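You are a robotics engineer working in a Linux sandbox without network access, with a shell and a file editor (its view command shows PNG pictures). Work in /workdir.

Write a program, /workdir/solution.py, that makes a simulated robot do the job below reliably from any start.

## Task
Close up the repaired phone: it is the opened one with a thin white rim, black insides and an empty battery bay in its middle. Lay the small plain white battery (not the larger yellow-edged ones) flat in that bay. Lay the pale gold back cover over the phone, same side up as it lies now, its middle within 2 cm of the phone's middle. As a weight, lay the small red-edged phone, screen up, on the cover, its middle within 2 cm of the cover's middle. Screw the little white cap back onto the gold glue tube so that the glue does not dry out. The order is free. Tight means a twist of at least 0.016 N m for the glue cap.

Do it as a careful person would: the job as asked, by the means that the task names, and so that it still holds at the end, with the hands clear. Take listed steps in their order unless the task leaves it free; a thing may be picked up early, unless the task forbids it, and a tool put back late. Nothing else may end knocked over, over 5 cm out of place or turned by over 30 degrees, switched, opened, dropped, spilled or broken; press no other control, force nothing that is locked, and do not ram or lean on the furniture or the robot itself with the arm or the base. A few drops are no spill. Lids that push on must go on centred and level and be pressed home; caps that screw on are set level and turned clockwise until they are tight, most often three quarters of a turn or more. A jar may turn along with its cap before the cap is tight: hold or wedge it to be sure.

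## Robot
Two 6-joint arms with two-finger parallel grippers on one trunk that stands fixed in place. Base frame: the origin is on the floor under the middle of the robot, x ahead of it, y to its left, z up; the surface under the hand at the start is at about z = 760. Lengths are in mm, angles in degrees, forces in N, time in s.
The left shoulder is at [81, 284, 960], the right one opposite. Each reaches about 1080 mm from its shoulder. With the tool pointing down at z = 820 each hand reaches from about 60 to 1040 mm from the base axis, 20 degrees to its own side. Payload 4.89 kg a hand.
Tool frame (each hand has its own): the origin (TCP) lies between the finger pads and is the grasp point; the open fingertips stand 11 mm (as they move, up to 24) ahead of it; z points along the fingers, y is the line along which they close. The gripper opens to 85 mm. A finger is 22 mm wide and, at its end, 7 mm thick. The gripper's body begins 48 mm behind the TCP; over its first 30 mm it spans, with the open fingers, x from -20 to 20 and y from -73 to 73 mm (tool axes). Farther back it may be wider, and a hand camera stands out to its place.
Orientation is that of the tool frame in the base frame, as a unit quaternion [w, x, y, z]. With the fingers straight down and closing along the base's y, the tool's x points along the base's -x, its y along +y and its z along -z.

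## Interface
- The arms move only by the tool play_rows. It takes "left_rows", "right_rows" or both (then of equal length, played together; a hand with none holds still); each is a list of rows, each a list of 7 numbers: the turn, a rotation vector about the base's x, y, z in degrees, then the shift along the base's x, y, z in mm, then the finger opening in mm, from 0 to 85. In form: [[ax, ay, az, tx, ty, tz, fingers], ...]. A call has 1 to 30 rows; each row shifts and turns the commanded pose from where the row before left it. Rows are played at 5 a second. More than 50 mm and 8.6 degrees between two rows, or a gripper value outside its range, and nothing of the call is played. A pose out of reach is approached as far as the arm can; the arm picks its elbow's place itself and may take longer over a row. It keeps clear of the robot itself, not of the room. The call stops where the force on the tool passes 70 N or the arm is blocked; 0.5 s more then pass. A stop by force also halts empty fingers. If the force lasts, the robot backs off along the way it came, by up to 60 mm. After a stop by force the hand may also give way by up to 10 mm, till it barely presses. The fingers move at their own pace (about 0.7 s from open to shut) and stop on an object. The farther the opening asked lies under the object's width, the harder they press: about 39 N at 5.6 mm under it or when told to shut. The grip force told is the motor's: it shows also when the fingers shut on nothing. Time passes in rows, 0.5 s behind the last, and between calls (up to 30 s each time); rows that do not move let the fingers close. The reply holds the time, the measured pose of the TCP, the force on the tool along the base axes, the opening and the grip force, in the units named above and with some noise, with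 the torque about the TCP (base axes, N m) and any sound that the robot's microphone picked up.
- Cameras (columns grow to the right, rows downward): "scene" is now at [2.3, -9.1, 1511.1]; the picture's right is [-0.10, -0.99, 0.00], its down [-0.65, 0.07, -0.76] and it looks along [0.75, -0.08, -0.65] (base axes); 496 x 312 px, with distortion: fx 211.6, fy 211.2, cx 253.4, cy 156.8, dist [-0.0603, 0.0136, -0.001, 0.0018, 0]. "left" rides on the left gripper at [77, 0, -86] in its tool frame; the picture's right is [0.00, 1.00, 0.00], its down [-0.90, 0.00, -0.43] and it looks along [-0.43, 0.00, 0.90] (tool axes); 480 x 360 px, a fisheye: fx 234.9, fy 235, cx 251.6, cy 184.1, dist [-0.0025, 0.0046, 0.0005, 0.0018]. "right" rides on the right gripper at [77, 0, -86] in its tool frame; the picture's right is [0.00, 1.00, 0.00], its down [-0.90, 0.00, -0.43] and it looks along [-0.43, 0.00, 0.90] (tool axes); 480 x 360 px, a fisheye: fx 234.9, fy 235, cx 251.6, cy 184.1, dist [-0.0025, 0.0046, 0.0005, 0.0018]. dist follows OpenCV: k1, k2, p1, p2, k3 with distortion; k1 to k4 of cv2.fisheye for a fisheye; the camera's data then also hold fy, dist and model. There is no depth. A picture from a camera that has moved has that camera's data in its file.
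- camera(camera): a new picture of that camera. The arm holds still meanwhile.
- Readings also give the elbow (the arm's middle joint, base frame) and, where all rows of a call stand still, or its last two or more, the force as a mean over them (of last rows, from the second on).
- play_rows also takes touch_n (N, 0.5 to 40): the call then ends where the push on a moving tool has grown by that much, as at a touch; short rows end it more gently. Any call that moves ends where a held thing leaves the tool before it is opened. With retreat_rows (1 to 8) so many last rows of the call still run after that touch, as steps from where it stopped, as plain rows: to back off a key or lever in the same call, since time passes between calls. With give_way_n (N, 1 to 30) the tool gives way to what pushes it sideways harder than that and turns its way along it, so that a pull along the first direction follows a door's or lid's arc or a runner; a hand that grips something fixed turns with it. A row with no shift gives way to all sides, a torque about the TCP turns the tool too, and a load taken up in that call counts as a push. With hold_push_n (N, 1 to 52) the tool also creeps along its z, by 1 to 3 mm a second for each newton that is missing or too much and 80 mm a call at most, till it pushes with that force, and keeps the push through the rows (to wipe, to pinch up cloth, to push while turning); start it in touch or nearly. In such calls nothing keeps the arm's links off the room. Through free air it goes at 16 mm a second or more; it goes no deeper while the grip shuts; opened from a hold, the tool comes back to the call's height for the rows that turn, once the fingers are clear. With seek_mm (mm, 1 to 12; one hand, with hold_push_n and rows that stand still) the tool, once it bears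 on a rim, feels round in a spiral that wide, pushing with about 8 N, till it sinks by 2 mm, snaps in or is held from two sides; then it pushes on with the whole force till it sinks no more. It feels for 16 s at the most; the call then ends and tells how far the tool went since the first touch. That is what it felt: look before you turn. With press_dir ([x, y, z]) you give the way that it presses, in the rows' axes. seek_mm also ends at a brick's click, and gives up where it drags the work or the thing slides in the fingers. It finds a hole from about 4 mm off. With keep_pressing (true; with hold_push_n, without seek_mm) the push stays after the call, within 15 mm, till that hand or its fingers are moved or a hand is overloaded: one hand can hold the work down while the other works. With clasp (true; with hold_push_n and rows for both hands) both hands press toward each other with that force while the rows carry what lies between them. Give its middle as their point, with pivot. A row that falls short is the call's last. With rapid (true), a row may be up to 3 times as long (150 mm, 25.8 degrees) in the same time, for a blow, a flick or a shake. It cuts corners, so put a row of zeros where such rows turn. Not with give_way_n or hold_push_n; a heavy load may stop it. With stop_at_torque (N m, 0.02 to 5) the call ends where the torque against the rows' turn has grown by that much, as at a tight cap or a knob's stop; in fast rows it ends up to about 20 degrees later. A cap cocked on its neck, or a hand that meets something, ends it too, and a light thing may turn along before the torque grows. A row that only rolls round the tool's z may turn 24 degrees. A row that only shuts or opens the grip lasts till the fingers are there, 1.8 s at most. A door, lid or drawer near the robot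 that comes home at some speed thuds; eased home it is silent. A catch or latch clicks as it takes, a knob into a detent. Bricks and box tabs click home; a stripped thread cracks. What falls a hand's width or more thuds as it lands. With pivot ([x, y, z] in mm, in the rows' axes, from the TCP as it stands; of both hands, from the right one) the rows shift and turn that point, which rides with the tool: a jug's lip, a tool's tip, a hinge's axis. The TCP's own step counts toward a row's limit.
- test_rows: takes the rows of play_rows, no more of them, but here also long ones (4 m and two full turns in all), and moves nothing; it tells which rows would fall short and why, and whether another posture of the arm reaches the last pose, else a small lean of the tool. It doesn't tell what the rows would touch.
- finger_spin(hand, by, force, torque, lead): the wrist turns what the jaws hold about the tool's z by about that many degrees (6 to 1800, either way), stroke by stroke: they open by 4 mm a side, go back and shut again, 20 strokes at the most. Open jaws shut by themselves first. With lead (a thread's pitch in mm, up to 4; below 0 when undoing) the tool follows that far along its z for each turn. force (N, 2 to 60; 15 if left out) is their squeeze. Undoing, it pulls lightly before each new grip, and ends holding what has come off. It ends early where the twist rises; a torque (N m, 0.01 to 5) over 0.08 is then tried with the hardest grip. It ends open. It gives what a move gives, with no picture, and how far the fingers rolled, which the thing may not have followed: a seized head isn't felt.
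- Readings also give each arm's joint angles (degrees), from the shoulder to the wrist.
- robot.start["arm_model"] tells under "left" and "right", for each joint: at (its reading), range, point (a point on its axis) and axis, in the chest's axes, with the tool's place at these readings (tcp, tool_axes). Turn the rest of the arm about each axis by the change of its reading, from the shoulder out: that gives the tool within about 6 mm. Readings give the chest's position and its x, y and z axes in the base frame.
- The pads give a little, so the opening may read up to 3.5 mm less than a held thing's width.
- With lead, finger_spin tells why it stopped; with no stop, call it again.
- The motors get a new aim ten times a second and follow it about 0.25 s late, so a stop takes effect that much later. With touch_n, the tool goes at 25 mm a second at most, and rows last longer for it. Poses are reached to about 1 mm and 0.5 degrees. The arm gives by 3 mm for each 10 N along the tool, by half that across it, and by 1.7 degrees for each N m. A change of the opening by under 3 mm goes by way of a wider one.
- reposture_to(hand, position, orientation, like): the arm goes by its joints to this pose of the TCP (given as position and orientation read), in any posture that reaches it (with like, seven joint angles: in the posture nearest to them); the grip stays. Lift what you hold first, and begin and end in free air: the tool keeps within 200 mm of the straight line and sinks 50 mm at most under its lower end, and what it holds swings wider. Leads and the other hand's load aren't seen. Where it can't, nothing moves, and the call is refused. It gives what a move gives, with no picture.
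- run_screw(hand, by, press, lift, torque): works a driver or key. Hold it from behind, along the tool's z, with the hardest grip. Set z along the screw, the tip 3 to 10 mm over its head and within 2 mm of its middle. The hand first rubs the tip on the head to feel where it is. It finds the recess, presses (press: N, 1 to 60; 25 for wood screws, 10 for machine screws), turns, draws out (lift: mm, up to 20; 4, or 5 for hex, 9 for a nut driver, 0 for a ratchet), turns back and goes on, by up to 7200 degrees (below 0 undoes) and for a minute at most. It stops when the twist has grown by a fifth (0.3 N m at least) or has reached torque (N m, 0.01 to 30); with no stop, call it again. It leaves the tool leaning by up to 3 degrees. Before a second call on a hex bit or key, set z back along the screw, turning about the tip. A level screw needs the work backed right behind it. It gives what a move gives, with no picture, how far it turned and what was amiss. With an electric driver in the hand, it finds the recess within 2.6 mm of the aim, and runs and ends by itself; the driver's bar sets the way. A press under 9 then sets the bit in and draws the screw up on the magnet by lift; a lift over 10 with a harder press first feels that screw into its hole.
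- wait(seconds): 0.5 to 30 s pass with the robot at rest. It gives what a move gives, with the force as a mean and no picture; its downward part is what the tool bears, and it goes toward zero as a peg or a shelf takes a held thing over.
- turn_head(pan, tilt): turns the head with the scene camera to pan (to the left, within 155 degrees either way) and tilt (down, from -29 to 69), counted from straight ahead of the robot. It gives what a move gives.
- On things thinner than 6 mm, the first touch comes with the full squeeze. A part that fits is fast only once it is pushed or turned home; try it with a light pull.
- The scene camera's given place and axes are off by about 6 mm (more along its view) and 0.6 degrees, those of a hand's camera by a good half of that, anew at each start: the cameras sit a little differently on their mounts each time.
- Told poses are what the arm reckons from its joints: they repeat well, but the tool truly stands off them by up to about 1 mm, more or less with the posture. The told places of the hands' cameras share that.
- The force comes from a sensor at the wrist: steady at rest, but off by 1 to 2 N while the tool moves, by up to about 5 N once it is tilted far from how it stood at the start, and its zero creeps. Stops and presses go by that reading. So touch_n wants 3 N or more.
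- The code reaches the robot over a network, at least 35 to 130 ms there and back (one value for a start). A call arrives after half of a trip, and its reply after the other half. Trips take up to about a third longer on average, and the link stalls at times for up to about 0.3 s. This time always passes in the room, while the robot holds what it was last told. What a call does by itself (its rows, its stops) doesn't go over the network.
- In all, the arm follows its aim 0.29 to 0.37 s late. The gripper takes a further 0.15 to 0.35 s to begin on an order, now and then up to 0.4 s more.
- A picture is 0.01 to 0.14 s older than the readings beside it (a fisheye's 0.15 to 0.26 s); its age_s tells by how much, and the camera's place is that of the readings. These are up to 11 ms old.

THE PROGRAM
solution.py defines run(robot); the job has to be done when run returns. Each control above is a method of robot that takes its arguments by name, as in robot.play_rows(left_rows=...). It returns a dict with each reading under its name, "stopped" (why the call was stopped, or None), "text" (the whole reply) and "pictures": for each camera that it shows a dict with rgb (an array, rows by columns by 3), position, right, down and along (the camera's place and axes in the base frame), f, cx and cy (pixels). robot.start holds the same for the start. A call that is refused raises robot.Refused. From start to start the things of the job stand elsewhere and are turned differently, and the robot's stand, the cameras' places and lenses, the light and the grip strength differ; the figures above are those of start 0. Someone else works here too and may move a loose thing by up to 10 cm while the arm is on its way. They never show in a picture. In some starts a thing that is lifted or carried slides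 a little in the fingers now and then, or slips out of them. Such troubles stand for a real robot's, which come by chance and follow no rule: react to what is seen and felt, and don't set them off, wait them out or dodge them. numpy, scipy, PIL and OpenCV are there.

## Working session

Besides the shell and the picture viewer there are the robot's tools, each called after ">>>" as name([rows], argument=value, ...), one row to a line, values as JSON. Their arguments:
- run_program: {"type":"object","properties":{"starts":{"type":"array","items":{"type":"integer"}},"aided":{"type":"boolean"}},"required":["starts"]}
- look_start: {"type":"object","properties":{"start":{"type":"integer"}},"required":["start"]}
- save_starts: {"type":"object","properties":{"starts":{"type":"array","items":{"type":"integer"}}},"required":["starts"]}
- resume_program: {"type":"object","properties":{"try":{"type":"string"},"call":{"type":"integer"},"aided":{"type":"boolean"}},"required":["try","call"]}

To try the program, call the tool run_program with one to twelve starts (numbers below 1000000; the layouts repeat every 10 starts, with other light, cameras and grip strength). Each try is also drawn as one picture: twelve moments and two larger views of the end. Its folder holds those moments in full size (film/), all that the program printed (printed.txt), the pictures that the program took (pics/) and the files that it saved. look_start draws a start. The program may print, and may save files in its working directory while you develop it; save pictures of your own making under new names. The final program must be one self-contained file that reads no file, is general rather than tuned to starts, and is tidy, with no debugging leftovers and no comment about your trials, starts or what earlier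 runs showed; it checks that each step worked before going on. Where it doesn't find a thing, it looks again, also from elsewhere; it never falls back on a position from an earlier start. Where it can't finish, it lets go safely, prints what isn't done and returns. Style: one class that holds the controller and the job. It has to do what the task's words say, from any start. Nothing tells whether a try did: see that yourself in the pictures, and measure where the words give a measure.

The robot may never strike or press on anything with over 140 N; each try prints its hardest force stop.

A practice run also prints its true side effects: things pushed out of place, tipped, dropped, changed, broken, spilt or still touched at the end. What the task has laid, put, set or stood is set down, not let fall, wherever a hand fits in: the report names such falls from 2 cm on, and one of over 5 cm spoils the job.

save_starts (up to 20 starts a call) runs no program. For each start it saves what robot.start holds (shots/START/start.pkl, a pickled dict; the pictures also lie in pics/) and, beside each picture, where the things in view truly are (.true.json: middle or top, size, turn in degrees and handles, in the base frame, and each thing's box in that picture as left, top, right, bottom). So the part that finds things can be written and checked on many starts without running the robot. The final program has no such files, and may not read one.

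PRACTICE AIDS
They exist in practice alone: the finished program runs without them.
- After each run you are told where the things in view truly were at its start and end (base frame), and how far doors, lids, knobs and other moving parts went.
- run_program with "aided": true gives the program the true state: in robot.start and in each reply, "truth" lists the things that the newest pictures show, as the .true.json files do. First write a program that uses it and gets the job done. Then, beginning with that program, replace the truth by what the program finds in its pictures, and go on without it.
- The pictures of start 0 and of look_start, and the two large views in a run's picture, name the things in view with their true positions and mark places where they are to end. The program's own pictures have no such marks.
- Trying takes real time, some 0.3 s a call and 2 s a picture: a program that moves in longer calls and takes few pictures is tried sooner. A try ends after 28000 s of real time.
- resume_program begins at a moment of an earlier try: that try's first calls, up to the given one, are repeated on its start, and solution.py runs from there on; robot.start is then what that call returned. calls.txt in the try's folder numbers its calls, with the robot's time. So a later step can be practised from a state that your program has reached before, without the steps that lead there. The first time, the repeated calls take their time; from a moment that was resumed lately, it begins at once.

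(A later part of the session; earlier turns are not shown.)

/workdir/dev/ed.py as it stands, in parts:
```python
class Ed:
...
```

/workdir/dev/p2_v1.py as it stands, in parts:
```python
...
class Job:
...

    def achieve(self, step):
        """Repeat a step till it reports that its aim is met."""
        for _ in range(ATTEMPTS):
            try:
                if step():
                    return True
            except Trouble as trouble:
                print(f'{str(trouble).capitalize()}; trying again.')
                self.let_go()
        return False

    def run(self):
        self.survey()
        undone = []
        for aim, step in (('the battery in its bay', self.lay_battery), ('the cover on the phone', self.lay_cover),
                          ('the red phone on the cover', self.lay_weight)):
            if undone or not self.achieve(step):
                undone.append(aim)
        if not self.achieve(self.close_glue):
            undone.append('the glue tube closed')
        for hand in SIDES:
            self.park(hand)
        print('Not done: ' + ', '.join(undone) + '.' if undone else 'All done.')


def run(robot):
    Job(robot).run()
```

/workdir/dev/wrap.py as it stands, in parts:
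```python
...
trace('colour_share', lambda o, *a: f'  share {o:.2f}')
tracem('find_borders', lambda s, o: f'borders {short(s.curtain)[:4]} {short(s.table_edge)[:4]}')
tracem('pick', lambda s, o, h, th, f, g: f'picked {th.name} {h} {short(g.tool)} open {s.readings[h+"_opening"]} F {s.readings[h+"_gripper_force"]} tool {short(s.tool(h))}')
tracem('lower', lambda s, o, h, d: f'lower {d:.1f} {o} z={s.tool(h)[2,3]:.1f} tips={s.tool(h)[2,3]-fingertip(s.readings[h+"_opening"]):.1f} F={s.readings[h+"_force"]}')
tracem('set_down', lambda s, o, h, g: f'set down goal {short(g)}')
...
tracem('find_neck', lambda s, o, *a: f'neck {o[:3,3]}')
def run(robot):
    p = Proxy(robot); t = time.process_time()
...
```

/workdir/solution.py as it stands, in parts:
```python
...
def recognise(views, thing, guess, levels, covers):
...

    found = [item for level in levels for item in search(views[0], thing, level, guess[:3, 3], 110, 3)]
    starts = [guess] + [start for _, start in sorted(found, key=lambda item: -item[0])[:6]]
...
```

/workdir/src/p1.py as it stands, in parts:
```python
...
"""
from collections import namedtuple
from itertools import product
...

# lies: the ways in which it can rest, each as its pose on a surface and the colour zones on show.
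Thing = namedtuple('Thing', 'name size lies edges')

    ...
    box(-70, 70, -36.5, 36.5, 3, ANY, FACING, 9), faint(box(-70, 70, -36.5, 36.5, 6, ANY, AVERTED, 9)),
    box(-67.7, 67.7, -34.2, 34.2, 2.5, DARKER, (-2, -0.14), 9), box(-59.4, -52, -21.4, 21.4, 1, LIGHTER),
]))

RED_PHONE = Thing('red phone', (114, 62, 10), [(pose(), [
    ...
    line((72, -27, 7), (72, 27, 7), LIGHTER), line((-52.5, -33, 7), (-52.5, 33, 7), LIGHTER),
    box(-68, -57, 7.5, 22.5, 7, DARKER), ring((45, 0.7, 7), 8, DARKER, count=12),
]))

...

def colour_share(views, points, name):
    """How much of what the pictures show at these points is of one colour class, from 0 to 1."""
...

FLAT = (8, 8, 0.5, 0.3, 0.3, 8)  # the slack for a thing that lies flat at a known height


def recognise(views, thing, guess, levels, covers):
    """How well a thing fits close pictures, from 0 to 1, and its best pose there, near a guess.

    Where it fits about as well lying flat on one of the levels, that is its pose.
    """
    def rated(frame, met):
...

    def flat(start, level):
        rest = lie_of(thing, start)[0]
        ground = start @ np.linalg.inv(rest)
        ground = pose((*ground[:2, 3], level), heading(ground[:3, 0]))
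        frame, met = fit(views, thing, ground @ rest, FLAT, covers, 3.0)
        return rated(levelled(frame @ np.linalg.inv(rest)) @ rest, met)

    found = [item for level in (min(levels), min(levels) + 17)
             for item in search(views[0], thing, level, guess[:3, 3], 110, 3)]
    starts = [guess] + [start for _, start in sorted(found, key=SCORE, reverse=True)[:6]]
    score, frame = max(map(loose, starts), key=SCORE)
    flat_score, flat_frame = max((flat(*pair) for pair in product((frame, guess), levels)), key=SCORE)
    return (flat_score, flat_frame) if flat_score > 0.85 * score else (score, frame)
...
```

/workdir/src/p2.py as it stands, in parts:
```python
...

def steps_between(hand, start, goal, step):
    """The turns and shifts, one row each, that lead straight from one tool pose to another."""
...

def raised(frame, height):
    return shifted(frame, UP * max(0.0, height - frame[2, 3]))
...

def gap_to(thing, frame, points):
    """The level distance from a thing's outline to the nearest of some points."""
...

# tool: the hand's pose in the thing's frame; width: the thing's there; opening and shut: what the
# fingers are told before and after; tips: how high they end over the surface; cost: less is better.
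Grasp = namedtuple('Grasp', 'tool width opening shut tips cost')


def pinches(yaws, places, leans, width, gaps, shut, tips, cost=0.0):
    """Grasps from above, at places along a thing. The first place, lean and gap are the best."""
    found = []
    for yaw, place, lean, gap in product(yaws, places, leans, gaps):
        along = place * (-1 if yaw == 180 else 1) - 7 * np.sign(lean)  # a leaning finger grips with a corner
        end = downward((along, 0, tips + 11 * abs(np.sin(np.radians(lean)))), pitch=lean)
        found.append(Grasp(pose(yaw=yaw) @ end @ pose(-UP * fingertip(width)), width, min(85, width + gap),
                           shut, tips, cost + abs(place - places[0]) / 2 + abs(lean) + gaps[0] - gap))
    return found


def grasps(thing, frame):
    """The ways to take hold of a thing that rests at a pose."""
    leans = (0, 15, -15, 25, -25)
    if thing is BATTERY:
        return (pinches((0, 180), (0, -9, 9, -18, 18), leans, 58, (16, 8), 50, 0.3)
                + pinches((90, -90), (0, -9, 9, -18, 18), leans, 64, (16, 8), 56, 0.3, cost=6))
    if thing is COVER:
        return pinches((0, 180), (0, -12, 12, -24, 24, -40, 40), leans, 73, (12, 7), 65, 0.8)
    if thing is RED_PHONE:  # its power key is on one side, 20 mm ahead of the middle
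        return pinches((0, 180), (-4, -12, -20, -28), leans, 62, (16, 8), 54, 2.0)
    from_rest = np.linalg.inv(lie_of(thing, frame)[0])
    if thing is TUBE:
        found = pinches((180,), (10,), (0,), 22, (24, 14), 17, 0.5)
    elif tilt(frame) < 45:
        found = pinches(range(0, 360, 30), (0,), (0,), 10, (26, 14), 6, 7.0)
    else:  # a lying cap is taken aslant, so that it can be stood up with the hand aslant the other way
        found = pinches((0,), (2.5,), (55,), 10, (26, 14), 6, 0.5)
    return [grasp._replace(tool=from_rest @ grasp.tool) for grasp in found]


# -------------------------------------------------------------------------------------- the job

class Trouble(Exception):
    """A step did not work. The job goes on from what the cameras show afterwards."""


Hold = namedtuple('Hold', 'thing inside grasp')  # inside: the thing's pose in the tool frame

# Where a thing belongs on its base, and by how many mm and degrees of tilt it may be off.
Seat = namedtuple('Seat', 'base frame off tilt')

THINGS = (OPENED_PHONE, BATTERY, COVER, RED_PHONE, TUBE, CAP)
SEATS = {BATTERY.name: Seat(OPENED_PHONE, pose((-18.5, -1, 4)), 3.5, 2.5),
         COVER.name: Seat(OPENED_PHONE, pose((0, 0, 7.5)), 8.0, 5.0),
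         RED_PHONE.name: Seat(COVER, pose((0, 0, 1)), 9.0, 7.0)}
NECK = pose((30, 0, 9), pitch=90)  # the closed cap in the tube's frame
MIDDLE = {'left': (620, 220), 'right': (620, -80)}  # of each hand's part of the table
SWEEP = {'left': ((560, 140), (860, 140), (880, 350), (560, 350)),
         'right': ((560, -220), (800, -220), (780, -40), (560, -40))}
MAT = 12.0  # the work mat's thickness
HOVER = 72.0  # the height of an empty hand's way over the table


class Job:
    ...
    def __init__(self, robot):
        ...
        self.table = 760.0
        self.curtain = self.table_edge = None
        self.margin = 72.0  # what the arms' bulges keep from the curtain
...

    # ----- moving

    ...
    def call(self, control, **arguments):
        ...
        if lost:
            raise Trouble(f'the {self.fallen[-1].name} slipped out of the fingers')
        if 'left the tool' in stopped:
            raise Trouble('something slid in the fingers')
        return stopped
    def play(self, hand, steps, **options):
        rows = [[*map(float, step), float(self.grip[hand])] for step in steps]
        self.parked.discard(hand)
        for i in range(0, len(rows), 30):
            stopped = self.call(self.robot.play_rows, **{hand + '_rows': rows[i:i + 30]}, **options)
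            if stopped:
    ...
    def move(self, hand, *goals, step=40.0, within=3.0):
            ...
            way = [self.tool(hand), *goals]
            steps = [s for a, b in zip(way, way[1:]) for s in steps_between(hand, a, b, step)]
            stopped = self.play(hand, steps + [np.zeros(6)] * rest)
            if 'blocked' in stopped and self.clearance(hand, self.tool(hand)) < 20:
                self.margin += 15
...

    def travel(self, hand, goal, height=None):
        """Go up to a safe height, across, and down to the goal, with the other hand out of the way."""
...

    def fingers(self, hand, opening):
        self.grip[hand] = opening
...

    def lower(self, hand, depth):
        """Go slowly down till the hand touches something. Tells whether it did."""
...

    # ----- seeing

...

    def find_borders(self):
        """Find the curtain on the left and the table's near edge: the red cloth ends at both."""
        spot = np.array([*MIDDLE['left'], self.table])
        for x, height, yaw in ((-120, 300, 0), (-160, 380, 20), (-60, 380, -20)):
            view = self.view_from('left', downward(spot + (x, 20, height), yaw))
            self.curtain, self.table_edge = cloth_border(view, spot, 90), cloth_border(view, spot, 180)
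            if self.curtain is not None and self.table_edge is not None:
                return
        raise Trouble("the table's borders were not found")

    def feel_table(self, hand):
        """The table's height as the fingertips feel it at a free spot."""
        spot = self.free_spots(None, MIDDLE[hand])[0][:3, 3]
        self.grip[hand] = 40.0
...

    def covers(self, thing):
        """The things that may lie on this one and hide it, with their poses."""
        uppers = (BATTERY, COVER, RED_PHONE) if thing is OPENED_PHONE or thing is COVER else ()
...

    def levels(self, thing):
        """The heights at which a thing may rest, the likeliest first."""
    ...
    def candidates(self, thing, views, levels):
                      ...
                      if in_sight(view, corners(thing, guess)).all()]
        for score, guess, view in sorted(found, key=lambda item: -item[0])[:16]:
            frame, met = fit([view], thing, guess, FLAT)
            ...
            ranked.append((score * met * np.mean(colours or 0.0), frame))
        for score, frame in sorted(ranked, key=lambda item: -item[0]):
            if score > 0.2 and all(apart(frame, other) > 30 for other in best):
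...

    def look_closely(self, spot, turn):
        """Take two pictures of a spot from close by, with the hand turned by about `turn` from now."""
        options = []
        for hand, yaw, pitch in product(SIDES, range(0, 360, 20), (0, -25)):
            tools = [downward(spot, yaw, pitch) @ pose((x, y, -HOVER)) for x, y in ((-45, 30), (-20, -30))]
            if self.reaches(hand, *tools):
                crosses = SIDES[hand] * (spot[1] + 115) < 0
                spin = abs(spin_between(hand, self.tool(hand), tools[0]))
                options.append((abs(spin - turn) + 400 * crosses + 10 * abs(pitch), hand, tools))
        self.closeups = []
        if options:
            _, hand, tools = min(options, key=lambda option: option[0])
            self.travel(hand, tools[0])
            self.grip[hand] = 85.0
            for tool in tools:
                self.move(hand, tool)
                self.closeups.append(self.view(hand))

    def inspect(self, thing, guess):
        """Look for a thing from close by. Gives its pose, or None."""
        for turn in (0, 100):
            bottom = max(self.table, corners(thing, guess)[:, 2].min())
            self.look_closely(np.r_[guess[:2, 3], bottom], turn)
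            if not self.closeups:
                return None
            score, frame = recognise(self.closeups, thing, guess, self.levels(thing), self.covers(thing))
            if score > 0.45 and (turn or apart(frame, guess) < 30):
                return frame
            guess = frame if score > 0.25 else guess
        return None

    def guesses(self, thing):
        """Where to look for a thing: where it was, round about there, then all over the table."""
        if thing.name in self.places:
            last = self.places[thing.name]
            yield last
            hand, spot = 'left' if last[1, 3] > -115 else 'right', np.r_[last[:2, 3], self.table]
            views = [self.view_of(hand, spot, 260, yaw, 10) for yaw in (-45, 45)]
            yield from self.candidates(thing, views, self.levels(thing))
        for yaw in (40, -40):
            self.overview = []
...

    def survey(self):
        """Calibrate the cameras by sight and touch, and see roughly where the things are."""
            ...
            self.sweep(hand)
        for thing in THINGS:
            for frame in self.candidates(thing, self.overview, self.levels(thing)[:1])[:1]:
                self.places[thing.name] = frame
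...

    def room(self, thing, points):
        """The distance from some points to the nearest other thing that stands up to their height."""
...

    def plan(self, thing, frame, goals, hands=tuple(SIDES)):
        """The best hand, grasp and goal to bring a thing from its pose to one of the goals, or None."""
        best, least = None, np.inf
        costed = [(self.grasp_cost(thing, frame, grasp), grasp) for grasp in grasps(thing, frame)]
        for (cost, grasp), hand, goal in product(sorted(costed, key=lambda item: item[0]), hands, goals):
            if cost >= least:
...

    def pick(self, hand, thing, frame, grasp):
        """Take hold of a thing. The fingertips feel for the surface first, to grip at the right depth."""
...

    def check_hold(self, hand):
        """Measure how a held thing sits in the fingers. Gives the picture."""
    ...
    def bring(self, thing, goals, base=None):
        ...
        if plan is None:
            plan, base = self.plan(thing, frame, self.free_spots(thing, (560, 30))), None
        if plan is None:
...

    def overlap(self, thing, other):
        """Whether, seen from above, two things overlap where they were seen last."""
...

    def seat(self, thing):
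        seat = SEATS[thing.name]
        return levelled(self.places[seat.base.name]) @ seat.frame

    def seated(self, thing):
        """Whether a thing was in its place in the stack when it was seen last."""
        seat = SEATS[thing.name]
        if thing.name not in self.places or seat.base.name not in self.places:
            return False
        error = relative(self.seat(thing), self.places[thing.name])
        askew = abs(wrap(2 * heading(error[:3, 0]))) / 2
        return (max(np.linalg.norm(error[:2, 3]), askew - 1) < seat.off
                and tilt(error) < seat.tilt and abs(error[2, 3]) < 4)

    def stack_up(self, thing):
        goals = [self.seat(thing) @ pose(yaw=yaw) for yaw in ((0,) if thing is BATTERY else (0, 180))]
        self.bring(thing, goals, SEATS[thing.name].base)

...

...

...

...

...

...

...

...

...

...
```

View /workdir/dev/v.png

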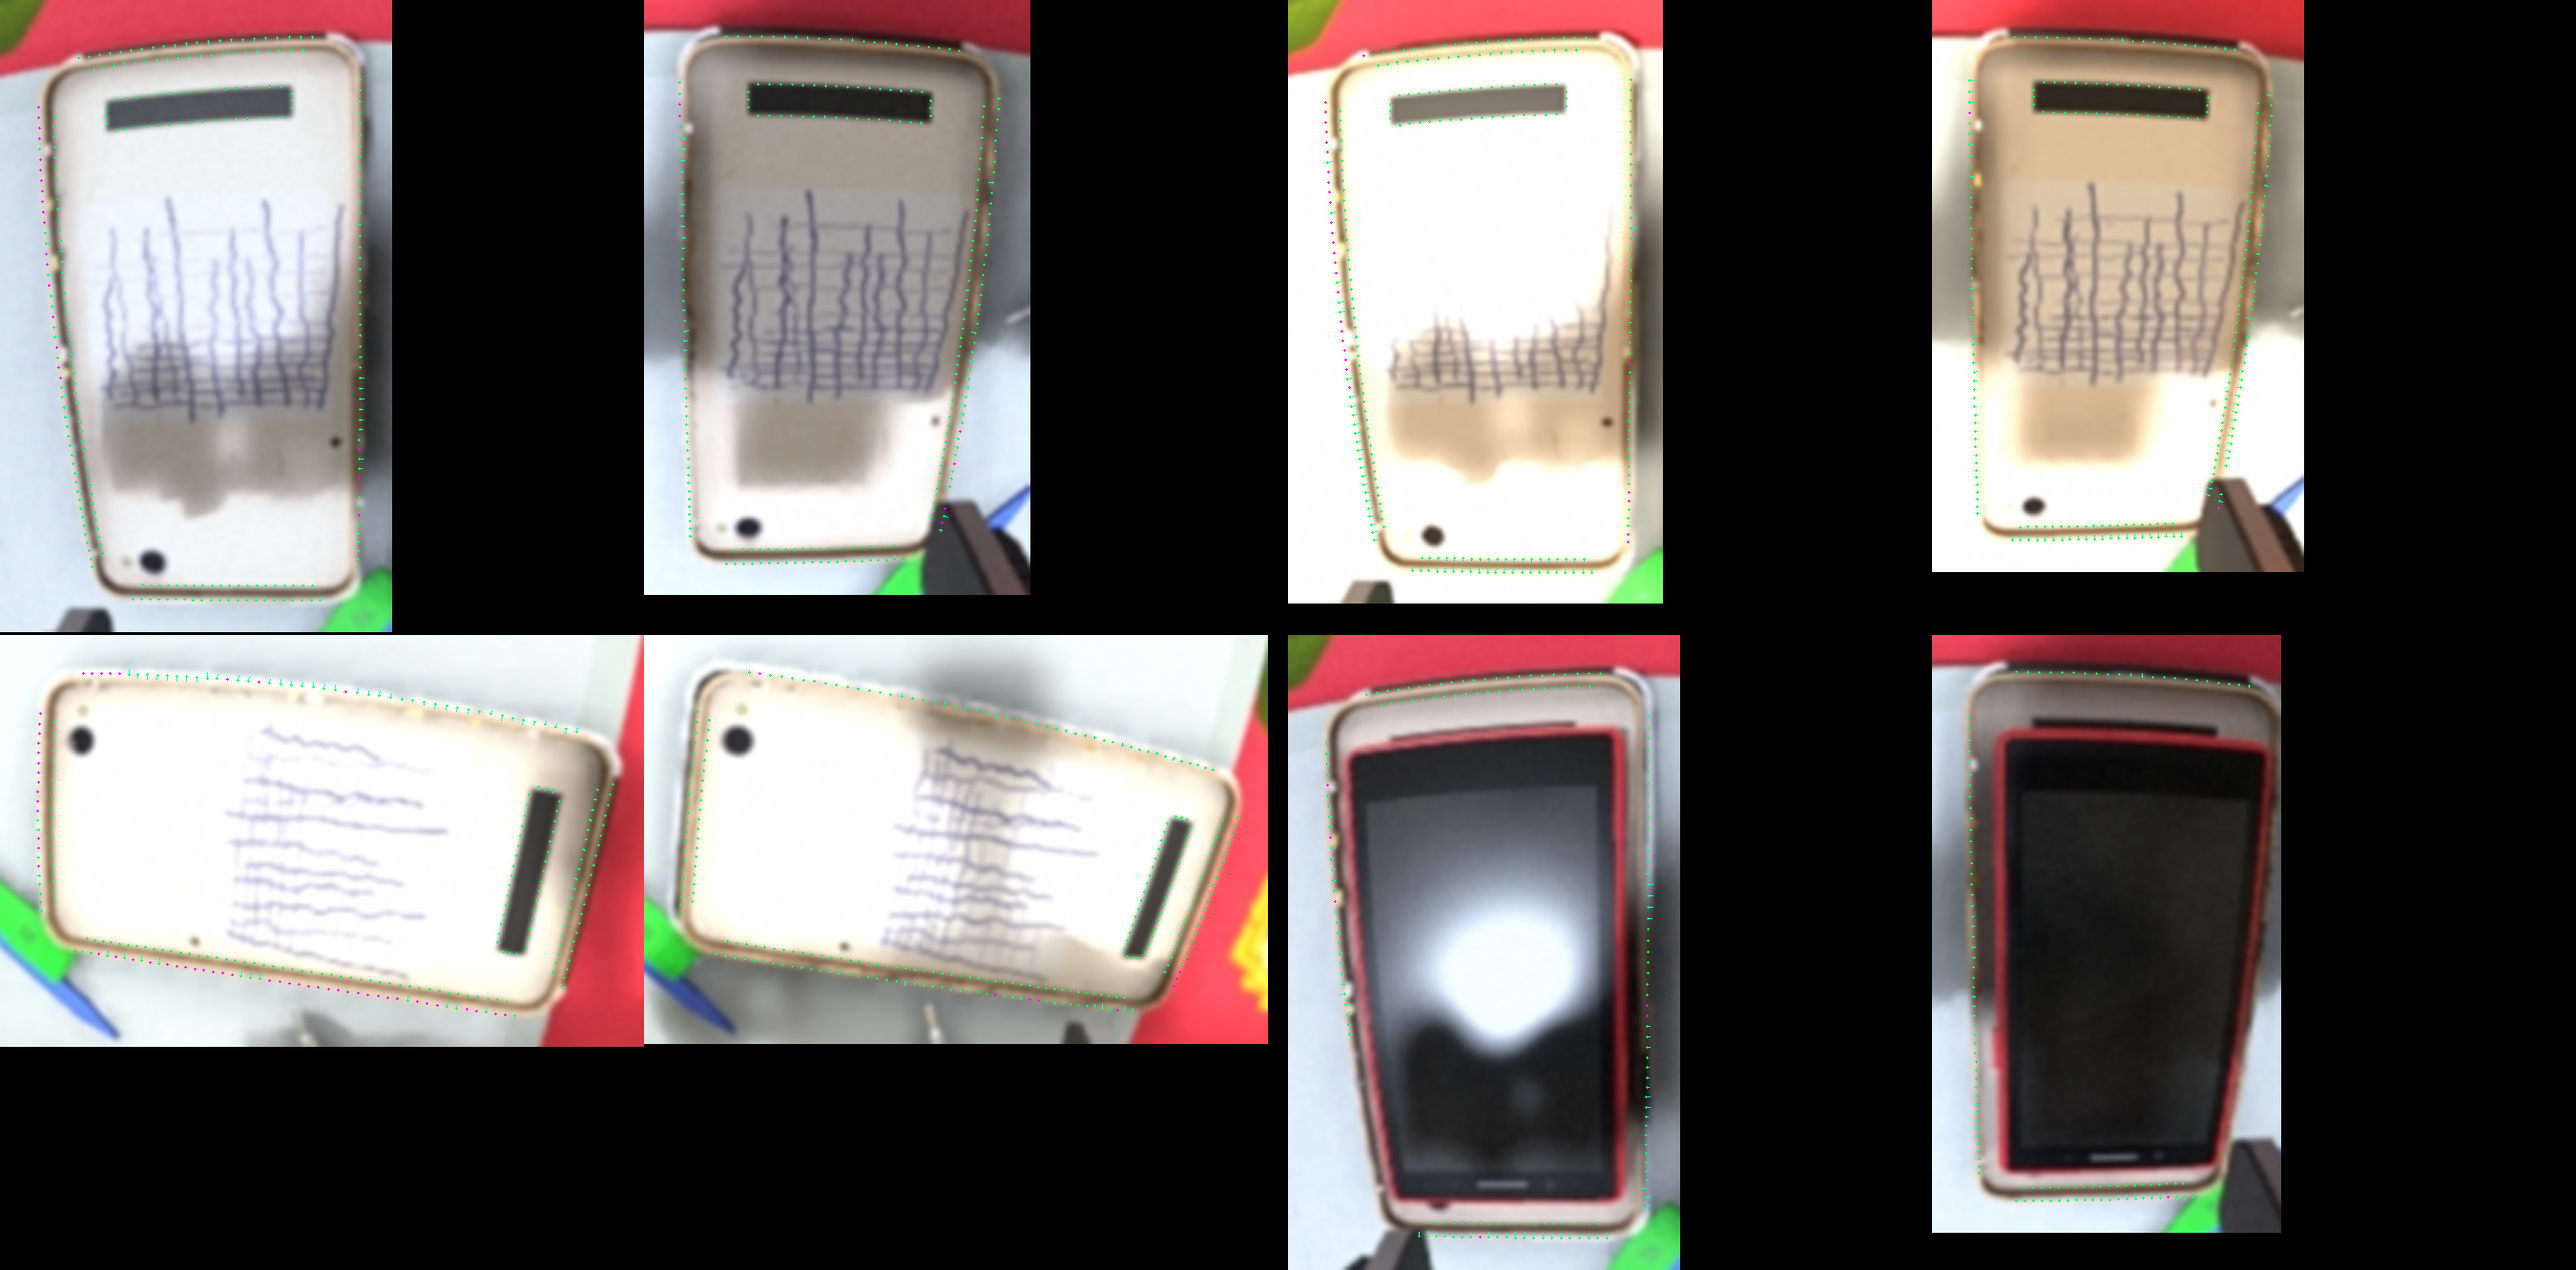

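```bash
cd /workdir/dev; cat > e2.py <<'E'
from ed import *
def cut(ed,a,b,new):
    s=ed.s; i=s.index(a); j=s.index(b,i); ed(s[i:j],new)
# ---------------- p1
p1('''# lies: the ways in which it can rest, each as its pose on a surface and the colour zones on show.
Thing = namedtuple('Thing', 'name size lies edges')''','''# lies: the ways in which it can rest, each as its pose on a surface and the colour zones on show;
# hollow: the middle, the half sizes and the depth of a recess in its top.
Thing = namedtuple('Thing', 'name size lies edges hollow', defaults=[((0, 0), (0, 0), 0)])''')
p1('''box(-59.4, -52, -21.4, 21.4, 1, LIGHTER),
]))''','''box(-59.4, -52, -21.4, 21.4, 1, LIGHTER),
    ring((58.5, -19.5, 1), 4, ANY, count=12),
]), ((0, 0), (67.7, 34.2), 5))''')
p1('''ring((45, 0.7, 7), 8, DARKER, count=12),
]))''','''ring((45, 0.7, 7), 8, DARKER, count=12),
]), ((-18.8, -1), (34, 32), 3))''')
cut(p1,'def colour_share(','FLAT = (','')
p1('''def recognise(views, thing, guess, levels, covers):''','''def recognise(views, thing, guess, levels, support, covers):''')
p1('''    Where it fits about as well lying flat on one of the levels, that is its pose.
''','''    It is sought at the given levels. Where it fits about as well lying flat at the height that
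    `support` tells for a pose, that is taken.
''')
p1('''    def flat(start, level):''','''    def flat(start):''')
p1('''pose((*ground[:2, 3], level), heading(ground[:3, 0]))
        frame, met''','''pose((*ground[:2, 3], support(start)), heading(ground[:3, 0]))
        frame, met''')
p1('''    found = [item for level in (min(levels), min(levels) + 17)
             for item in search(views[0], thing, level, guess[:3, 3], 110, 3)]''','''    found = [item for level in levels for item in search(views[0], thing, level, guess[:3, 3], 110, 3)]''')
p1('''max((flat(*pair) for pair in product((frame, guess), levels)), key=SCORE)''','''max(flat(frame), flat(guess), key=SCORE)''')
p1("from collections import namedtuple","from collections import Counter, namedtuple")
# ---------------- p2 helpers
cut(p2,'def steps_between(','def raised(','''def poses_between(hand, start, goal, step):
    """The tool poses, one row apart, that lead straight from one pose to another."""
    leans = [Rotation.from_matrix((pose(yaw=-yaw_of(tool)) @ tool)[:3, :3]) for tool in (start, goal)]
    spin, bend = spin_between(hand, start, goal), (leans[1] * leans[0].inv()).as_rotvec(degrees=True)
    shift = goal[:3, 3] - start[:3, 3]
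    count = int(max(np.linalg.norm(shift) / step, (abs(spin) + np.linalg.norm(bend)) / 8)) + 1
    lean = nudge(np.r_[0, 0, 0, leans[0].as_rotvec(degrees=True)])
    return [pose(start[:3, 3] + share * shift, yaw_of(start) + share * spin)
            @ nudge(np.r_[0, 0, 0, share * bend]) @ lean for share in np.linspace(0, 1, count + 1)]


def row_between(start, goal):
    turn = Rotation.from_matrix(goal[:3, :3] @ start[:3, :3].T).as_rotvec(degrees=True)
    return np.r_[turn, goal[:3, 3] - start[:3, 3]]


''')
cut(p2,'def gap_to(','# tool: the hand','''def filling(thing, frame, margin):
    """A grid of points through a thing that keeps a margin from its sides."""
    shares = np.linspace(-0.5, 0.5, 9)
    size = np.subtract(thing.size, (2 * margin, 2 * margin, 0))
    return apply(frame, np.array(list(product(shares, shares, (0, 1)))) * size)


def top_at(thing, frame, points):
    """The height of a thing's top over or under some points; 0 where they are over 2 mm beside it."""
    back = np.linalg.inv(frame)
    start, down = apply(back, points), 1e-9 - back[:3, 2]
    bounds = np.add(thing.size, (4, 4, 0)) * np.array([[(-0.5, -0.5, 0)], [(0.5, 0.5, 1)]])
    near, far = np.sort((bounds - start) / down, axis=0)
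    depth = near.max(axis=1)
    middle, half, deep = thing.hollow
    inside = (np.abs(start[:, :2] + depth[:, None] * down[:2] - middle) < np.subtract(half, 2)).all(axis=1)
    return np.where(depth < far.min(axis=1), points[:, 2] - depth - deep * inside, 0.0)


def steadied(frame):
    """A pose, made level if its tilt is too slight for the cameras to tell."""
    return levelled(frame) if tilt(frame) < 5 else frame


def finger_sweep(tool, grasp):
    """Points that the fingers' ends pass over while they shut."""
    return apply(tool, [(x, side * y, fingertip(grasp.width)) for x in (-11, 0, 11) for side in (-1, 1)
                        for y in np.linspace(grasp.width / 2, grasp.opening / 2 + 8, 6)])


''')
cut(p2,'# tool: the hand','# -------------------------------------------------------------------------------------- the job','''# tool: the hand's pose in the thing's frame; width: the thing's there; opening and shut: what the
# fingers are told before and after; tips: how high they end over the surface; play: how much higher
# they would still hold; cost: less is better.
Grasp = namedtuple('Grasp', 'tool width opening shut tips play cost')


def pinches(yaws, places, leans, width, gaps, shut, tips, play, cost=0.0):
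    """Grasps from above, at places along a thing. The first place, lean and gap are the best."""
    found = []
    for yaw, place, lean, gap in product(yaws, places, leans, gaps):
        along = place * (-1 if yaw == 180 else 1) - 7 * np.sign(lean)  # a leaning finger grips with a corner
        end = downward((along, 0, tips + 11 * abs(np.sin(np.radians(lean)))), pitch=lean)
        found.append(Grasp(pose(yaw=yaw) @ end @ pose(-UP * fingertip(width)), width, width + gap, shut, tips,
                           play, cost + abs(place - places[0]) / 2 + abs(lean) + (gaps[0] - gap) / 2))
    return found


def grasps(thing, frame):
    """The ways to take hold of a thing that rests at a pose."""
    leans = (0, 15, -15, 25, -25)
    if thing is BATTERY:
        return (pinches((0, 180), (0, -9, 9, -18, 18), leans, 58, (16, 8), 50, 0.3, 2.5)
                + pinches((90, -90), (0, -9, 9, -18, 18), leans, 64, (16, 8), 56, 0.3, 2.5, cost=6))
    if thing is COVER:
        return pinches((0, 180), (0, -12, 12, -24, 24, -40, 40), leans, 73, (12, 7), 65, 0.8, 3.5)
    if thing is RED_PHONE:  # its power key is on one side, 20 mm ahead of the middle
        return pinches((0, 180), (-4, -12, -20, -28), leans, 62, (16, 8), 54, 2.0, 6.5)
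    from_rest = np.linalg.inv(lie_of(thing, frame)[0])
    if thing is TUBE:
        found = pinches((180,), (10,), (0,), 22, (24, 14), 17, 0.5, 8.0)
    elif tilt(frame) < 45:
        found = pinches(range(0, 360, 30), (0,), (0,), 10, (26, 14), 6, 7.0, 8.0)
    else:  # a lying cap is taken aslant, so that it can be stood up with the hand aslant the other way
        found = pinches((0,), (2.5,), (55,), 10, (26, 14), 6, 0.5, 4.0)
    return [grasp._replace(tool=from_rest @ grasp.tool) for grasp in found]


''')
cut(p2,'class Trouble(','MIDDLE = ','''class Trouble(Exception):
    """A step did not work. The job goes on from what the cameras show afterwards."""


class Slip(Trouble):
    """Something has slipped out of the fingers."""


Hold = namedtuple('Hold', 'thing inside grasp')  # inside: the thing's pose in the tool frame

THINGS = {thing.name: thing for thing in (OPENED_PHONE, BATTERY, COVER, RED_PHONE, TUBE, CAP)}
SEATS = {BATTERY.name: (OPENED_PHONE, pose((*OPENED_PHONE.hollow[0], 4))),  # on what and where it belongs
         COVER.name: (OPENED_PHONE, pose((0, 0, 7.5))),
         RED_PHONE.name: (COVER, pose((0, 0, 1)))}
NECK = pose((30, 0, 9), pitch=90)  # the closed cap in the tube's frame
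''')
p2('''HOVER = 72.0  # the height of an empty hand's way over the table
''','''HOVER = 72.0  # the height of an empty hand's way over the table
SURE, LIKELY = 0.6, 0.45  # scores at which a thing counts as found at once, and for want of better
''')
cut(p2,'        self.curtain = self.table_edge = None','    # ----- moving','''        self.curtain = self.table_edge = self.mat_edge = None
        self.margin = 72.0  # what the arms' bulges keep from the curtain
        self.overview = []  # the latest pictures from high up
        self.closeups, self.aim = [], None  # pictures from close by since the last move, and of which spot
        self.places = {}  # where each thing that is not held was last, by name; later ones may lie on top
        self.known = set()  # names of the things that were seen from close by
        self.fallen = []  # things that have slipped and have not been seen since
        self.missed = {}  # tool poses at which a thing could not be grasped, by name
        self.pushed = set()  # the sides from which the battery was pushed toward its bay
        self.tube_home = None
        self.battery_in = self.cap_tight = False

''')
p2("raise Trouble(f'the {self.fallen[-1].name} slipped out of the fingers')","raise Slip(f'the {self.fallen[-1].name} slipped out of the fingers')")
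p2("raise Trouble('something slid in the fingers')","raise Slip('something slid in the fingers')")
p2('''        self.parked.discard(hand)
''','''        self.parked.discard(hand)
        self.closeups = []
''')
p2('''            steps = [s for a, b in zip(way, way[1:]) for s in steps_between(hand, a, b, step)]
            stopped = self.play(hand, steps + [np.zeros(6)] * rest)
''','''            way[1:] = [tool for a, b in zip(way, way[1:]) for tool in poses_between(hand, a, b, step)[1:]]
            stopped = self.play(hand, [*map(row_between, way, way[1:])] + [np.zeros(6)] * rest)
''')
cut(p2,'    def travel(','    def fingers(','''    def cross(self, hand, goal, height):
        """Go up to a height, across, and down to the goal, with a bend where the curtain is near."""
        ends = raised(self.tool(hand), height), raised(goal, height)
        lack = -min(self.clearance(hand, tool) for tool in poses_between(hand, *ends, 40))
        bend = [shifted(tool, -1.5 * lack * self.curtain[:3, 0]) for tool in ends] if lack > 2 else []
        self.move(hand, ends[0], *bend, ends[1], goal)

    def travel(self, hand, goal, height=None):
        """Go to a pose at a safe height, with the other hand out of the way."""
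        if OTHER[hand] not in self.held:
            self.park(OTHER[hand])
        self.cross(hand, goal, self.table + HOVER if height is None else height)

    def park(self, hand):
        if hand not in self.parked:
            self.move(hand, raised(self.tool(hand), self.table + HOVER))
            self.grip[hand] = 85.0
            self.cross(hand, self.drawn_in(hand, downward((520, 400 * SIDES[hand], self.table + 260))), 0)
            self.parked.add(hand)

''')
cut(p2,'    def lower(','    # ----- seeing','''    def lower(self, hand, depth, normal=UP):
        """Go slowly down till the hand touches something. Tells whether it did."""
        count = int(abs(depth) / 1.2) + 1
        return bool(self.play(hand, [(0, 0, 0, *-normal * depth / count)] * count, touch_n=3))

    # ----- what lies where

    def others(self, thing, above=True, below=True):
        """The things that may lie above or below this one, with their poses."""
        names = list(self.places)
        index = names.index(thing.name) if thing.name in names else len(names)
        return [(THINGS[name], self.places[name]) for name in names[:index] * below + names[index + 1:] * above]

    def covers(self, thing):
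        return self.others(thing, below=False)

    def ground(self, points, things):
        """The height of the table, the mat or the highest of some (thing, pose) at each of the points."""
        on_mat = apply(np.linalg.inv(self.mat_edge), points)[:, 0] > 0
        return np.max([self.table + MAT * on_mat] + [top_at(*placed, points) for placed in things], axis=0)

    def support(self, thing, frame):
        """The height at which a thing would lie flat at about this pose."""
        return self.ground(filling(thing, frame, 5), self.others(thing, above=False)).max()

    def lies_on(self, thing, base):
        """Whether, seen from above, one thing overlapped another when they were seen last."""
        if thing.name not in self.places or base.name not in self.places:
            return False
        return top_at(base, self.places[base.name], filling(thing, self.places[thing.name], 2)).any()

    def free_spots(self, thing, near):
        """Poses for a thing at a spot of the cloth where it has room, turned every way."""
        taken = np.vstack([filling(*placed, 0) for placed in self.others(thing)] + [np.zeros(3)])[:, :2]
        need = np.hypot(*thing.size[:2]) / 2 + 55
        best = max(product(self.table_edge[0, 3] + np.arange(110, 291, 30), range(-220, 201, 35)),
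                   key=lambda spot: min(need, np.linalg.norm(taken - spot, axis=1).min())
                   - 0.05 * np.linalg.norm(np.subtract(spot, near[:2])))
        return [pose((*best, self.table), yaw) for yaw in range(0, 360, 45)]

''')
cut(p2,'    def find_borders(','    def feel_table(','''    def find_borders(self):
        """Find the work mat, the curtain on the left and the table's near edge: the red cloth ends there."""
        spot, borders = np.array([*MIDDLE['left'], self.table]), [None] * 3
        for x, height, yaw in ((-120, 300, 0), (-160, 380, 20), (-60, 380, -20), (-120, 240, 0)):
            view = self.view_from('left', downward(spot + (x, 20, height), yaw))
            borders = [cloth_border(view, spot, 90 * i) if border is None else border
                       for i, border in enumerate(borders)]
            if all(border is not None for border in borders):
                self.mat_edge, self.curtain, self.table_edge = borders
                return
        raise Trouble("the cloth's borders were not found")

''')
p2("self.free_spots(None, MIDDLE[hand])","self.free_spots(CAP, MIDDLE[hand])")
cut(p2,'    def covers(self, thing):\n        """The things that may lie on this one','    def levels(','')
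p2("sorted(found, key=lambda item: -item[0])[:16]","sorted(found, key=SCORE, reverse=True)[:16]")
p2("sorted(ranked, key=lambda item: -item[0])","sorted(ranked, key=SCORE, reverse=True)")
cut(p2,'    def look_closely(','    def survey(','''    def look_closely(self, spot, turn):
        """Two pictures of a spot from close by, with the hand turned by about `turn` from now."""
        if self.closeups and not turn and np.linalg.norm(spot - self.aim) < 25:
            return self.closeups
        options, views = [], []
        for hand, yaw, pitch in product(SIDES, range(0, 360, 20), (0, -25)):
            tools = [downward(spot, yaw, pitch) @ pose((x, y, -HOVER)) for x, y in ((-45, 30), (-20, -30))]
            if self.reaches(hand, *tools):
                crosses = SIDES[hand] * (spot[1] + 115) < 0
                spin = abs(spin_between(hand, self.tool(hand), tools[0]))
                options.append((abs(spin - turn) + 400 * crosses + 10 * abs(pitch), hand, tools))
        if options:
            _, hand, tools = min(options, key=SCORE)
            self.travel(hand, tools[0])
            self.grip[hand] = 85.0
            for tool in tools:
                self.move(hand, tool)
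                views.append(self.view(hand))
        self.closeups, self.aim = views, spot
        return views

    def inspect(self, thing, guess):
        """Look for a thing from close by, if need be twice. Gives a score and its pose.

        A thing that was seen before is the likelier the nearer it is to where it was.
        """
        best = 0.0, guess
        for turn in (0, 100):
            views = self.look_closely(np.r_[guess[:2, 3], max(self.table, corners(thing, guess)[:, 2].min())], turn)
            if not views:
                break
            score, frame = recognise(views, thing, guess, self.levels(thing),
                                     lambda frame: self.support(thing, frame), self.covers(thing))
            if thing.name in self.known:
                score += np.interp(apart(frame, self.places[thing.name]), (4, 8, 130, 200), (0.15, 0, 0, -0.1))
            best = max(best, (min(score, SURE) if apart(frame, guess) > 30 else score, frame), key=SCORE)
            if best[0] > SURE:
                break
            guess = frame if score > 0.3 else guess
        return best

    def guesses(self, thing):
        """Places to look at for a thing, lot by lot: where it was, round about there, all over the table."""
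        if thing.name in self.places:
            last = self.places[thing.name]
            yield [last]
            hand, spot = 'left' if last[1, 3] > -115 else 'right', np.r_[last[:2, 3], self.table]
            views = [self.view_of(hand, spot, 260, yaw, 10) for yaw in (-45, 45)]
            yield self.candidates(thing, views, self.levels(thing))
        for yaw in (40, -40):
            self.overview = []
            for hand in SIDES:
                self.sweep(hand, yaw)
            yield self.candidates(thing, self.overview, self.levels(thing))

    def find(self, thing):
        best = 0.0, None
        for lot, guesses in enumerate(self.guesses(thing)):
            for guess in guesses:
                if best[0] <= SURE:
                    best = max(best, self.inspect(thing, guess), key=SCORE)
            if best[0] > (LIKELY if lot else SURE):
                self.places[thing.name] = best[1]
                self.known.add(thing.name)
                return best[1]
        raise Trouble(f'the {thing.name} was not found')

''')
p2('''        for thing in THINGS:
            for frame''','''        for thing in THINGS.values():
            for frame''')
cut(p2,'    def room(','    def plan(','''    def least_rise(self, thing, take, grasp):
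        """How far above a planned grasp the hand has to be for the shutting fingers to clear everything."""
        points = finger_sweep(take, grasp)
        return float(np.max(self.ground(points, self.others(thing)) - points[:, 2])) + 0.3

    def grasp_cost(self, thing, frame, grasp):
        """A grasp is the worse where the fingers lack depth, stand at unlike heights or missed before."""
        take = frame @ grasp.tool
        rise = max(0.0, self.least_rise(thing, take, grasp))
        misses = sum(np.exp(-apart(take, tool) / 15) * abs(take[:3, 1] @ tool[:3, 1])
                     for tool in self.missed.get(thing.name, ()))
        return grasp.cost + 50 * rise / grasp.play + 100 * abs(take[2, 1]) + 40 * misses

''')
p2('''        best, least = None, np.inf
''','''        best, least, frame = None, np.inf, steadied(frame)
''')
p2("product(sorted(costed, key=lambda item: item[0]), hands, goals)","product(sorted(costed, key=SCORE), hands, goals)")
cut(p2,'    def pick(','    def check_hold(','''    def feel_down(self, hand, thing, frame, grasp):
        """Bring the open fingers down beside a thing, feeling for what it rests on.

        Gives the tool pose at which to shut them, and how much higher than planned that is.
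        """
        take, normal = frame @ grasp.tool, (frame @ np.linalg.inv(lie_of(thing, frame)[0]))[:3, 2]
        dip = grasp.tips - take[:3, 2] @ normal * (fingertip(grasp.width) - fingertip(grasp.opening))
        above = shifted(take, normal * (np.ptp(corners(thing, frame) @ normal) + 7))
        self.travel(hand, raised(above, self.table + HOVER))
        self.grip[hand] = grasp.opening
        self.move(hand, above, step=20, within=0.7)
        touched = self.lower(hand, (self.tool(hand) - take)[:3, 3] @ normal + dip + 3.5, normal)
        felt, least = (self.tool(hand) - take)[:3, 3] @ normal + dip, self.least_rise(thing, take, grasp)
        rise = max(felt, -1.5) if touched and felt > least - 2.5 else max(least, -2.0 * (normal[2] < 0.99))
        return shifted(take, normal * rise), rise

    def pick(self, hand, thing, frame, grasp):
        """Take hold of a thing, after a last look at whether it still lies between the fingers."""
        take, rise = self.feel_down(hand, thing, steadied(frame), grasp)
        self.move(hand, take, within=0.5)
        seen, met = fit_about([self.view(hand)], thing, frame, (4, 4, 0.5, 0.5, 0.5, 3), 7, self.covers(thing))
        self.missed.setdefault(thing.name, []).append(take)
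        if met < 0.4 or apart(seen, frame) > 4:
            raise Trouble(f'the {thing.name} is not where it was')
        if rise > grasp.play:
            raise Trouble(f'the fingers cannot get down beside the {thing.name}')
        self.move(hand, shifted(take, (*(seen - frame)[:2, 3], 0)), within=0.7)
        self.fingers(hand, grasp.shut)
        if abs(self.readings[hand + '_opening'] - grasp.width) > (grasp.width - grasp.shut) / 2:
            self.fingers(hand, grasp.opening)
            raise Trouble(f'the fingers missed the {thing.name}')
        inside = relative(self.tool(hand), steadied(seen))
        inside[1, 3] = np.linalg.inv(grasp.tool)[1, 3]  # shutting centres it between the fingers
        self.held[hand] = Hold(thing, inside, grasp)
        del self.places[thing.name], self.missed[thing.name]

    def carry(self, hand, goal):
        """Bring a held thing to a pose, keeping it just over the other things."""
        thing, inside, _ = self.held[hand]
        tool = goal @ np.linalg.inv(inside)
        tops = [corners(*placed)[:, 2].max() for placed in self.others(thing)]
        hang = max(end[2, 3] - corners(thing, end @ inside)[:, 2].min() for end in (self.tool(hand), tool))
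        self.travel(hand, tool, max(tops + [self.table + 21]) + 12 + hang)

''')
p2("plan, base = self.plan(thing, frame, self.free_spots(thing, (560, 30))), None","plan, base = self.plan(thing, frame, self.free_spots(thing, BETWEEN)), None")
p2("SWEEP = {","BETWEEN = (590, 0)  # where both hands get at a thing from any side\nSWEEP = {")
cut(p2,'    def overlap(','    # ----- the glue','''    def seat(self, thing):
        base, frame = SEATS[thing.name]
        return levelled(self.places[base.name]) @ frame

    def seated(self, thing):
        """Whether the cover or the red phone was well in its place when it was seen last."""
        error = relative(self.seat(thing), self.places[thing.name])
        askew = abs(wrap(2 * heading(error[:3, 0]))) / 2
        return np.linalg.norm(error[:2, 3]) < 10 and abs(error[2, 3]) < 7 and askew < 10 and tilt(error) < 7

    def stack_up(self, thing):
        goals = [self.seat(thing) @ pose(yaw=yaw) for yaw in ((0,) if thing is BATTERY else (0, 180))]
        self.bring(thing, goals, SEATS[thing.name][0])

    def set_aside(self, thing):
        self.bring(thing, self.free_spots(thing, self.places[thing.name][:3, 3]))

    def push_battery(self, side, wall, overhang, across):
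        """With one finger just over the phone, push the battery off the rim on one side of its bay."""
        outward = self.seat(BATTERY) @ pose(yaw=side)
        height = OPENED_PHONE.hollow[2] + 1.5 + fingertip(85)
        ways = [[outward @ downward((x - 85 / 2, across, height), yaw) for x in (wall + overhang + 5, wall - 1.5)]
                for yaw in (90, -90)]
        options = [(abs(spin_between(hand, self.tool(hand), way[0])) + 400 * (hand == 'right'), hand, way)
                   for hand, way in product(SIDES, ways)
                   if self.reaches(hand, *way, raised(way[0], self.table + HOVER))]
        self.pushed.add(side)
        if not options:
            raise Trouble('the battery bay is out of reach')
        _, hand, (start, end) = min(options, key=SCORE)
        self.travel(hand, raised(start, self.table + HOVER))
        self.grip[hand] = 85.0
        self.move(hand, shifted(start, UP * 12), step=20, within=0.7)
        if self.lower(hand, 12):
            raise Trouble('the finger cannot get down beside the battery')
        self.move(hand, start, within=0.5)
        self.move(hand, end, step=2.0, within=0.7)
        self.move(hand, shifted(end, UP * 25), step=10)

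    def fit_battery(self):
        """Check that the battery lies flat in its bay, or work toward that. Tells whether it did."""
        self.find(OPENED_PHONE)
        error = relative(self.seat(BATTERY), self.find(BATTERY))
        askew = abs(heading(error[:3, 0]))
        if np.abs(error[:2, 3]).max() > 26 or askew > 25 or tilt(error) > 9:
            self.pushed.clear()
            self.stack_up(BATTERY)
            return False
        sides = []
        for side, wall in zip((0, 90, 180, 270), OPENED_PHONE.hollow[1] * 2):
            points = corners(BATTERY, pose(yaw=-side) @ error)
            reach, across = points[points[:, 0].argmax(), :2]
            across = np.interp(askew, (2, 5), (points[:, 1].mean(), 0.55 * across))
            sides.append((reach - wall - (1.3 if side in self.pushed else -0.3), side, wall, reach - wall, across))
        if max(sides)[0] < 0:
            return True
        self.push_battery(*max(sides)[1:])
        return False

    def close_phone(self):
        """Check the stack and mend its lowest fault. Tells whether there was none."""
        if self.lies_on(RED_PHONE, COVER) or self.lies_on(RED_PHONE, OPENED_PHONE):
            self.find(RED_PHONE)
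            score, frame = self.inspect(COVER, self.places[COVER.name]) if self.battery_in else (0, None)
            if score > LIKELY:
                self.places[COVER.name] = frame
            if score <= LIKELY or not self.seated(COVER):
                self.set_aside(RED_PHONE)
            elif self.seated(RED_PHONE):
                return True
            else:
                self.stack_up(RED_PHONE)
        elif self.lies_on(COVER, OPENED_PHONE):
            self.find(COVER)
            if not self.battery_in:
                self.set_aside(COVER)
            elif self.seated(COVER):
                self.find(RED_PHONE)
                self.stack_up(RED_PHONE)
            else:
                self.stack_up(COVER)
        else:
            self.battery_in = False
            self.battery_in = self.fit_battery()
            if self.battery_in:
                self.find(COVER)
                self.stack_up(COVER)
        return False

''')
p2('''        """Hold the tube upright in front of the robot, with the hand pointing back at it."""
        at, yaw = np.array([560, 30 * SIDES[hand], self.table + 100]), 25 * SIDES[hand]
''','''        """Hold the tube upright, well inside the table, with the hand pointing back toward the robot."""
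        at, yaw = np.array([self.table_edge[0, 3] + 175, 50 * SIDES[hand], self.table + 100]), 50 * SIDES[hand]
''')
cut(p2,'    def close_glue(','    # ----- all of it','''    def close_glue(self):
        """Check that the tube is closed and lies as it did, or work toward that. Tells whether it did."""
        tube = self.find(TUBE)
        on_back = tilt(tube) > 90
        home = pose((*tube[:2, 3], self.table), heading(tube[:3, 0])) if self.tube_home is None else self.tube_home
        goals = [home @ lie_of(TUBE, tube)[0]]
        if self.cap_tight and not on_back:
            if apart(tube, home) < 20 and angle_between(tube[:3, 0], home[:3, 0]) < 18:
                return True
            self.bring(TUBE, goals)
            return False
        plan = self.plan(TUBE, tube, goals, ['left']) or self.plan(TUBE, tube, goals, ['right'])
        if plan is None:
            self.tube_home = home
            self.bring(TUBE, goals)
            return False
        holder, hand = plan[0], OTHER[plan[0]]
        capped = self.cap_tight or apart(self.find(CAP), tube @ NECK) < 9
        if not capped and not self.take_cap(hand):
            return False
        self.pick(holder, TUBE, tube, plan[1])
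        self.tube_home = home
        self.stand_tube(holder)
        self.screw_on(hand, holder, on_back)
        self.lay_tube(holder)
        return False

    def take_cap(self, hand):
        """Take the cap and hold it ready, or first stand it where this hand can. Tells whether it is held."""
        cap, x = self.places[CAP.name], self.table_edge[0, 3] + 200
        ready = [pose((x, 260 * SIDES[hand], self.table + 33), yaw) for yaw in range(0, 360, 30)]
        plan = self.plan(CAP, cap, ready, [hand]) if tilt(cap) < 45 else None
        if plan is None:
            self.bring(CAP, self.free_spots(CAP, BETWEEN if tilt(cap) < 45 else cap[:3, 3]))
            return False
        self.pick(hand, CAP, cap, plan[1])
        self.carry(hand, plan[2])
        return True

''')
p2('''        self.held.pop(hand, None)
        for _ in range(5):''','''        self.held.pop(hand, None)
        self.places[CAP.name] = self.tube_home @ NECK
        for _ in range(5):''')
cut(p2,'    def achieve(','def run(robot)','''    def achieve(self, step):
        """Repeat a step, each time with empty hands, till it tells that its aim is met."""
        troubles = Counter()
        for _ in range(60):
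            try:
                if self.held:
                    self.let_go()
                while self.fallen:
                    self.find(self.fallen.pop())
                if step():
                    return True
            except Trouble as trouble:
                print(f'{str(trouble).capitalize()}.')
                self.recover()
                troubles[str(trouble)] += not isinstance(trouble, Slip)
                if troubles[str(trouble)] == 5:
                    break
        return False

    def run(self):
        stacked = capped = False
        if self.achieve(self.survey):
            stacked = self.achieve(self.close_phone)
            capped = self.achieve(self.close_glue)
            stacked = self.achieve(self.close_phone)
        self.achieve(self.rest)
        undone = ['closing and weighting the phone'] * (not stacked) + ['capping the glue tube'] * (not capped)
        print(f'Not done: {"; ".join(undone)}.' if undone else 'All done.')


''')
E
python3 e2.py && sed -i "/trace('colour_share'/d; s/lambda s, o, h, d: f'lower/lambda s, o, h, d, *a: f'lower/; s/f'borders {short(s.curtain)\[:4\]}/f'borders {short(s.mat_edge)[:4]} {short(s.curtain)[:4]}/" wrap.py && cat >> wrap.py <<'E'
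tracem('feel_down', lambda s, o, h, th, f, g: f'rise {o[1]:.1f} least {s.least_rise(th, f @ g.tool, g):.1f} opening {g.opening}')
tracem('push_battery', lambda s, o, *a: f'pushed {np.array(a)}')
E
cat > t1.py <<'E'
from lg import *
for run in ('015_start32','015_start33','015_start34','015_start39','014_start0','014_start2','014_start9'):
    V,z,log=load(run); i=[i for i in V if V.d[i][3]=='left'][5]
    b=[cloth_border(V[i],np.array([620,220,z]),a) for a in (0,90,180)]
    print(run,i,[None if x is None else short(x)[[0,1,3]] for x in b]); del V,log
E
python3 t1.py
```

```text
015_start32 13 [array([850., 238.,  -1.]), array([498., 574.,  74.]), array([458., -80., 180.])]
015_start33 13 [array([750.,  84.,   0.]), array([514., 540.,  75.]), array([360., 480., 180.])]
015_start34 13 [array([750., 146.,  -1.]), array([428., 564.,  74.]), array([362., 200., 180.])]
015_start39 13 [array([850.,  50.,   0.]), array([664., 624.,  74.]), array([460., 230., 180.])]
014_start0 13 [array([800.,  72.,   1.]), array([782., 208.,  90.]), array([410.,  -6., 180.])]
014_start2 13 [array([852., -36.,   0.]), None, array([460.,  58., 180.])]
014_start9 13 [array([848., 212.,   1.]), None, array([458., 176., 180.])]
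```

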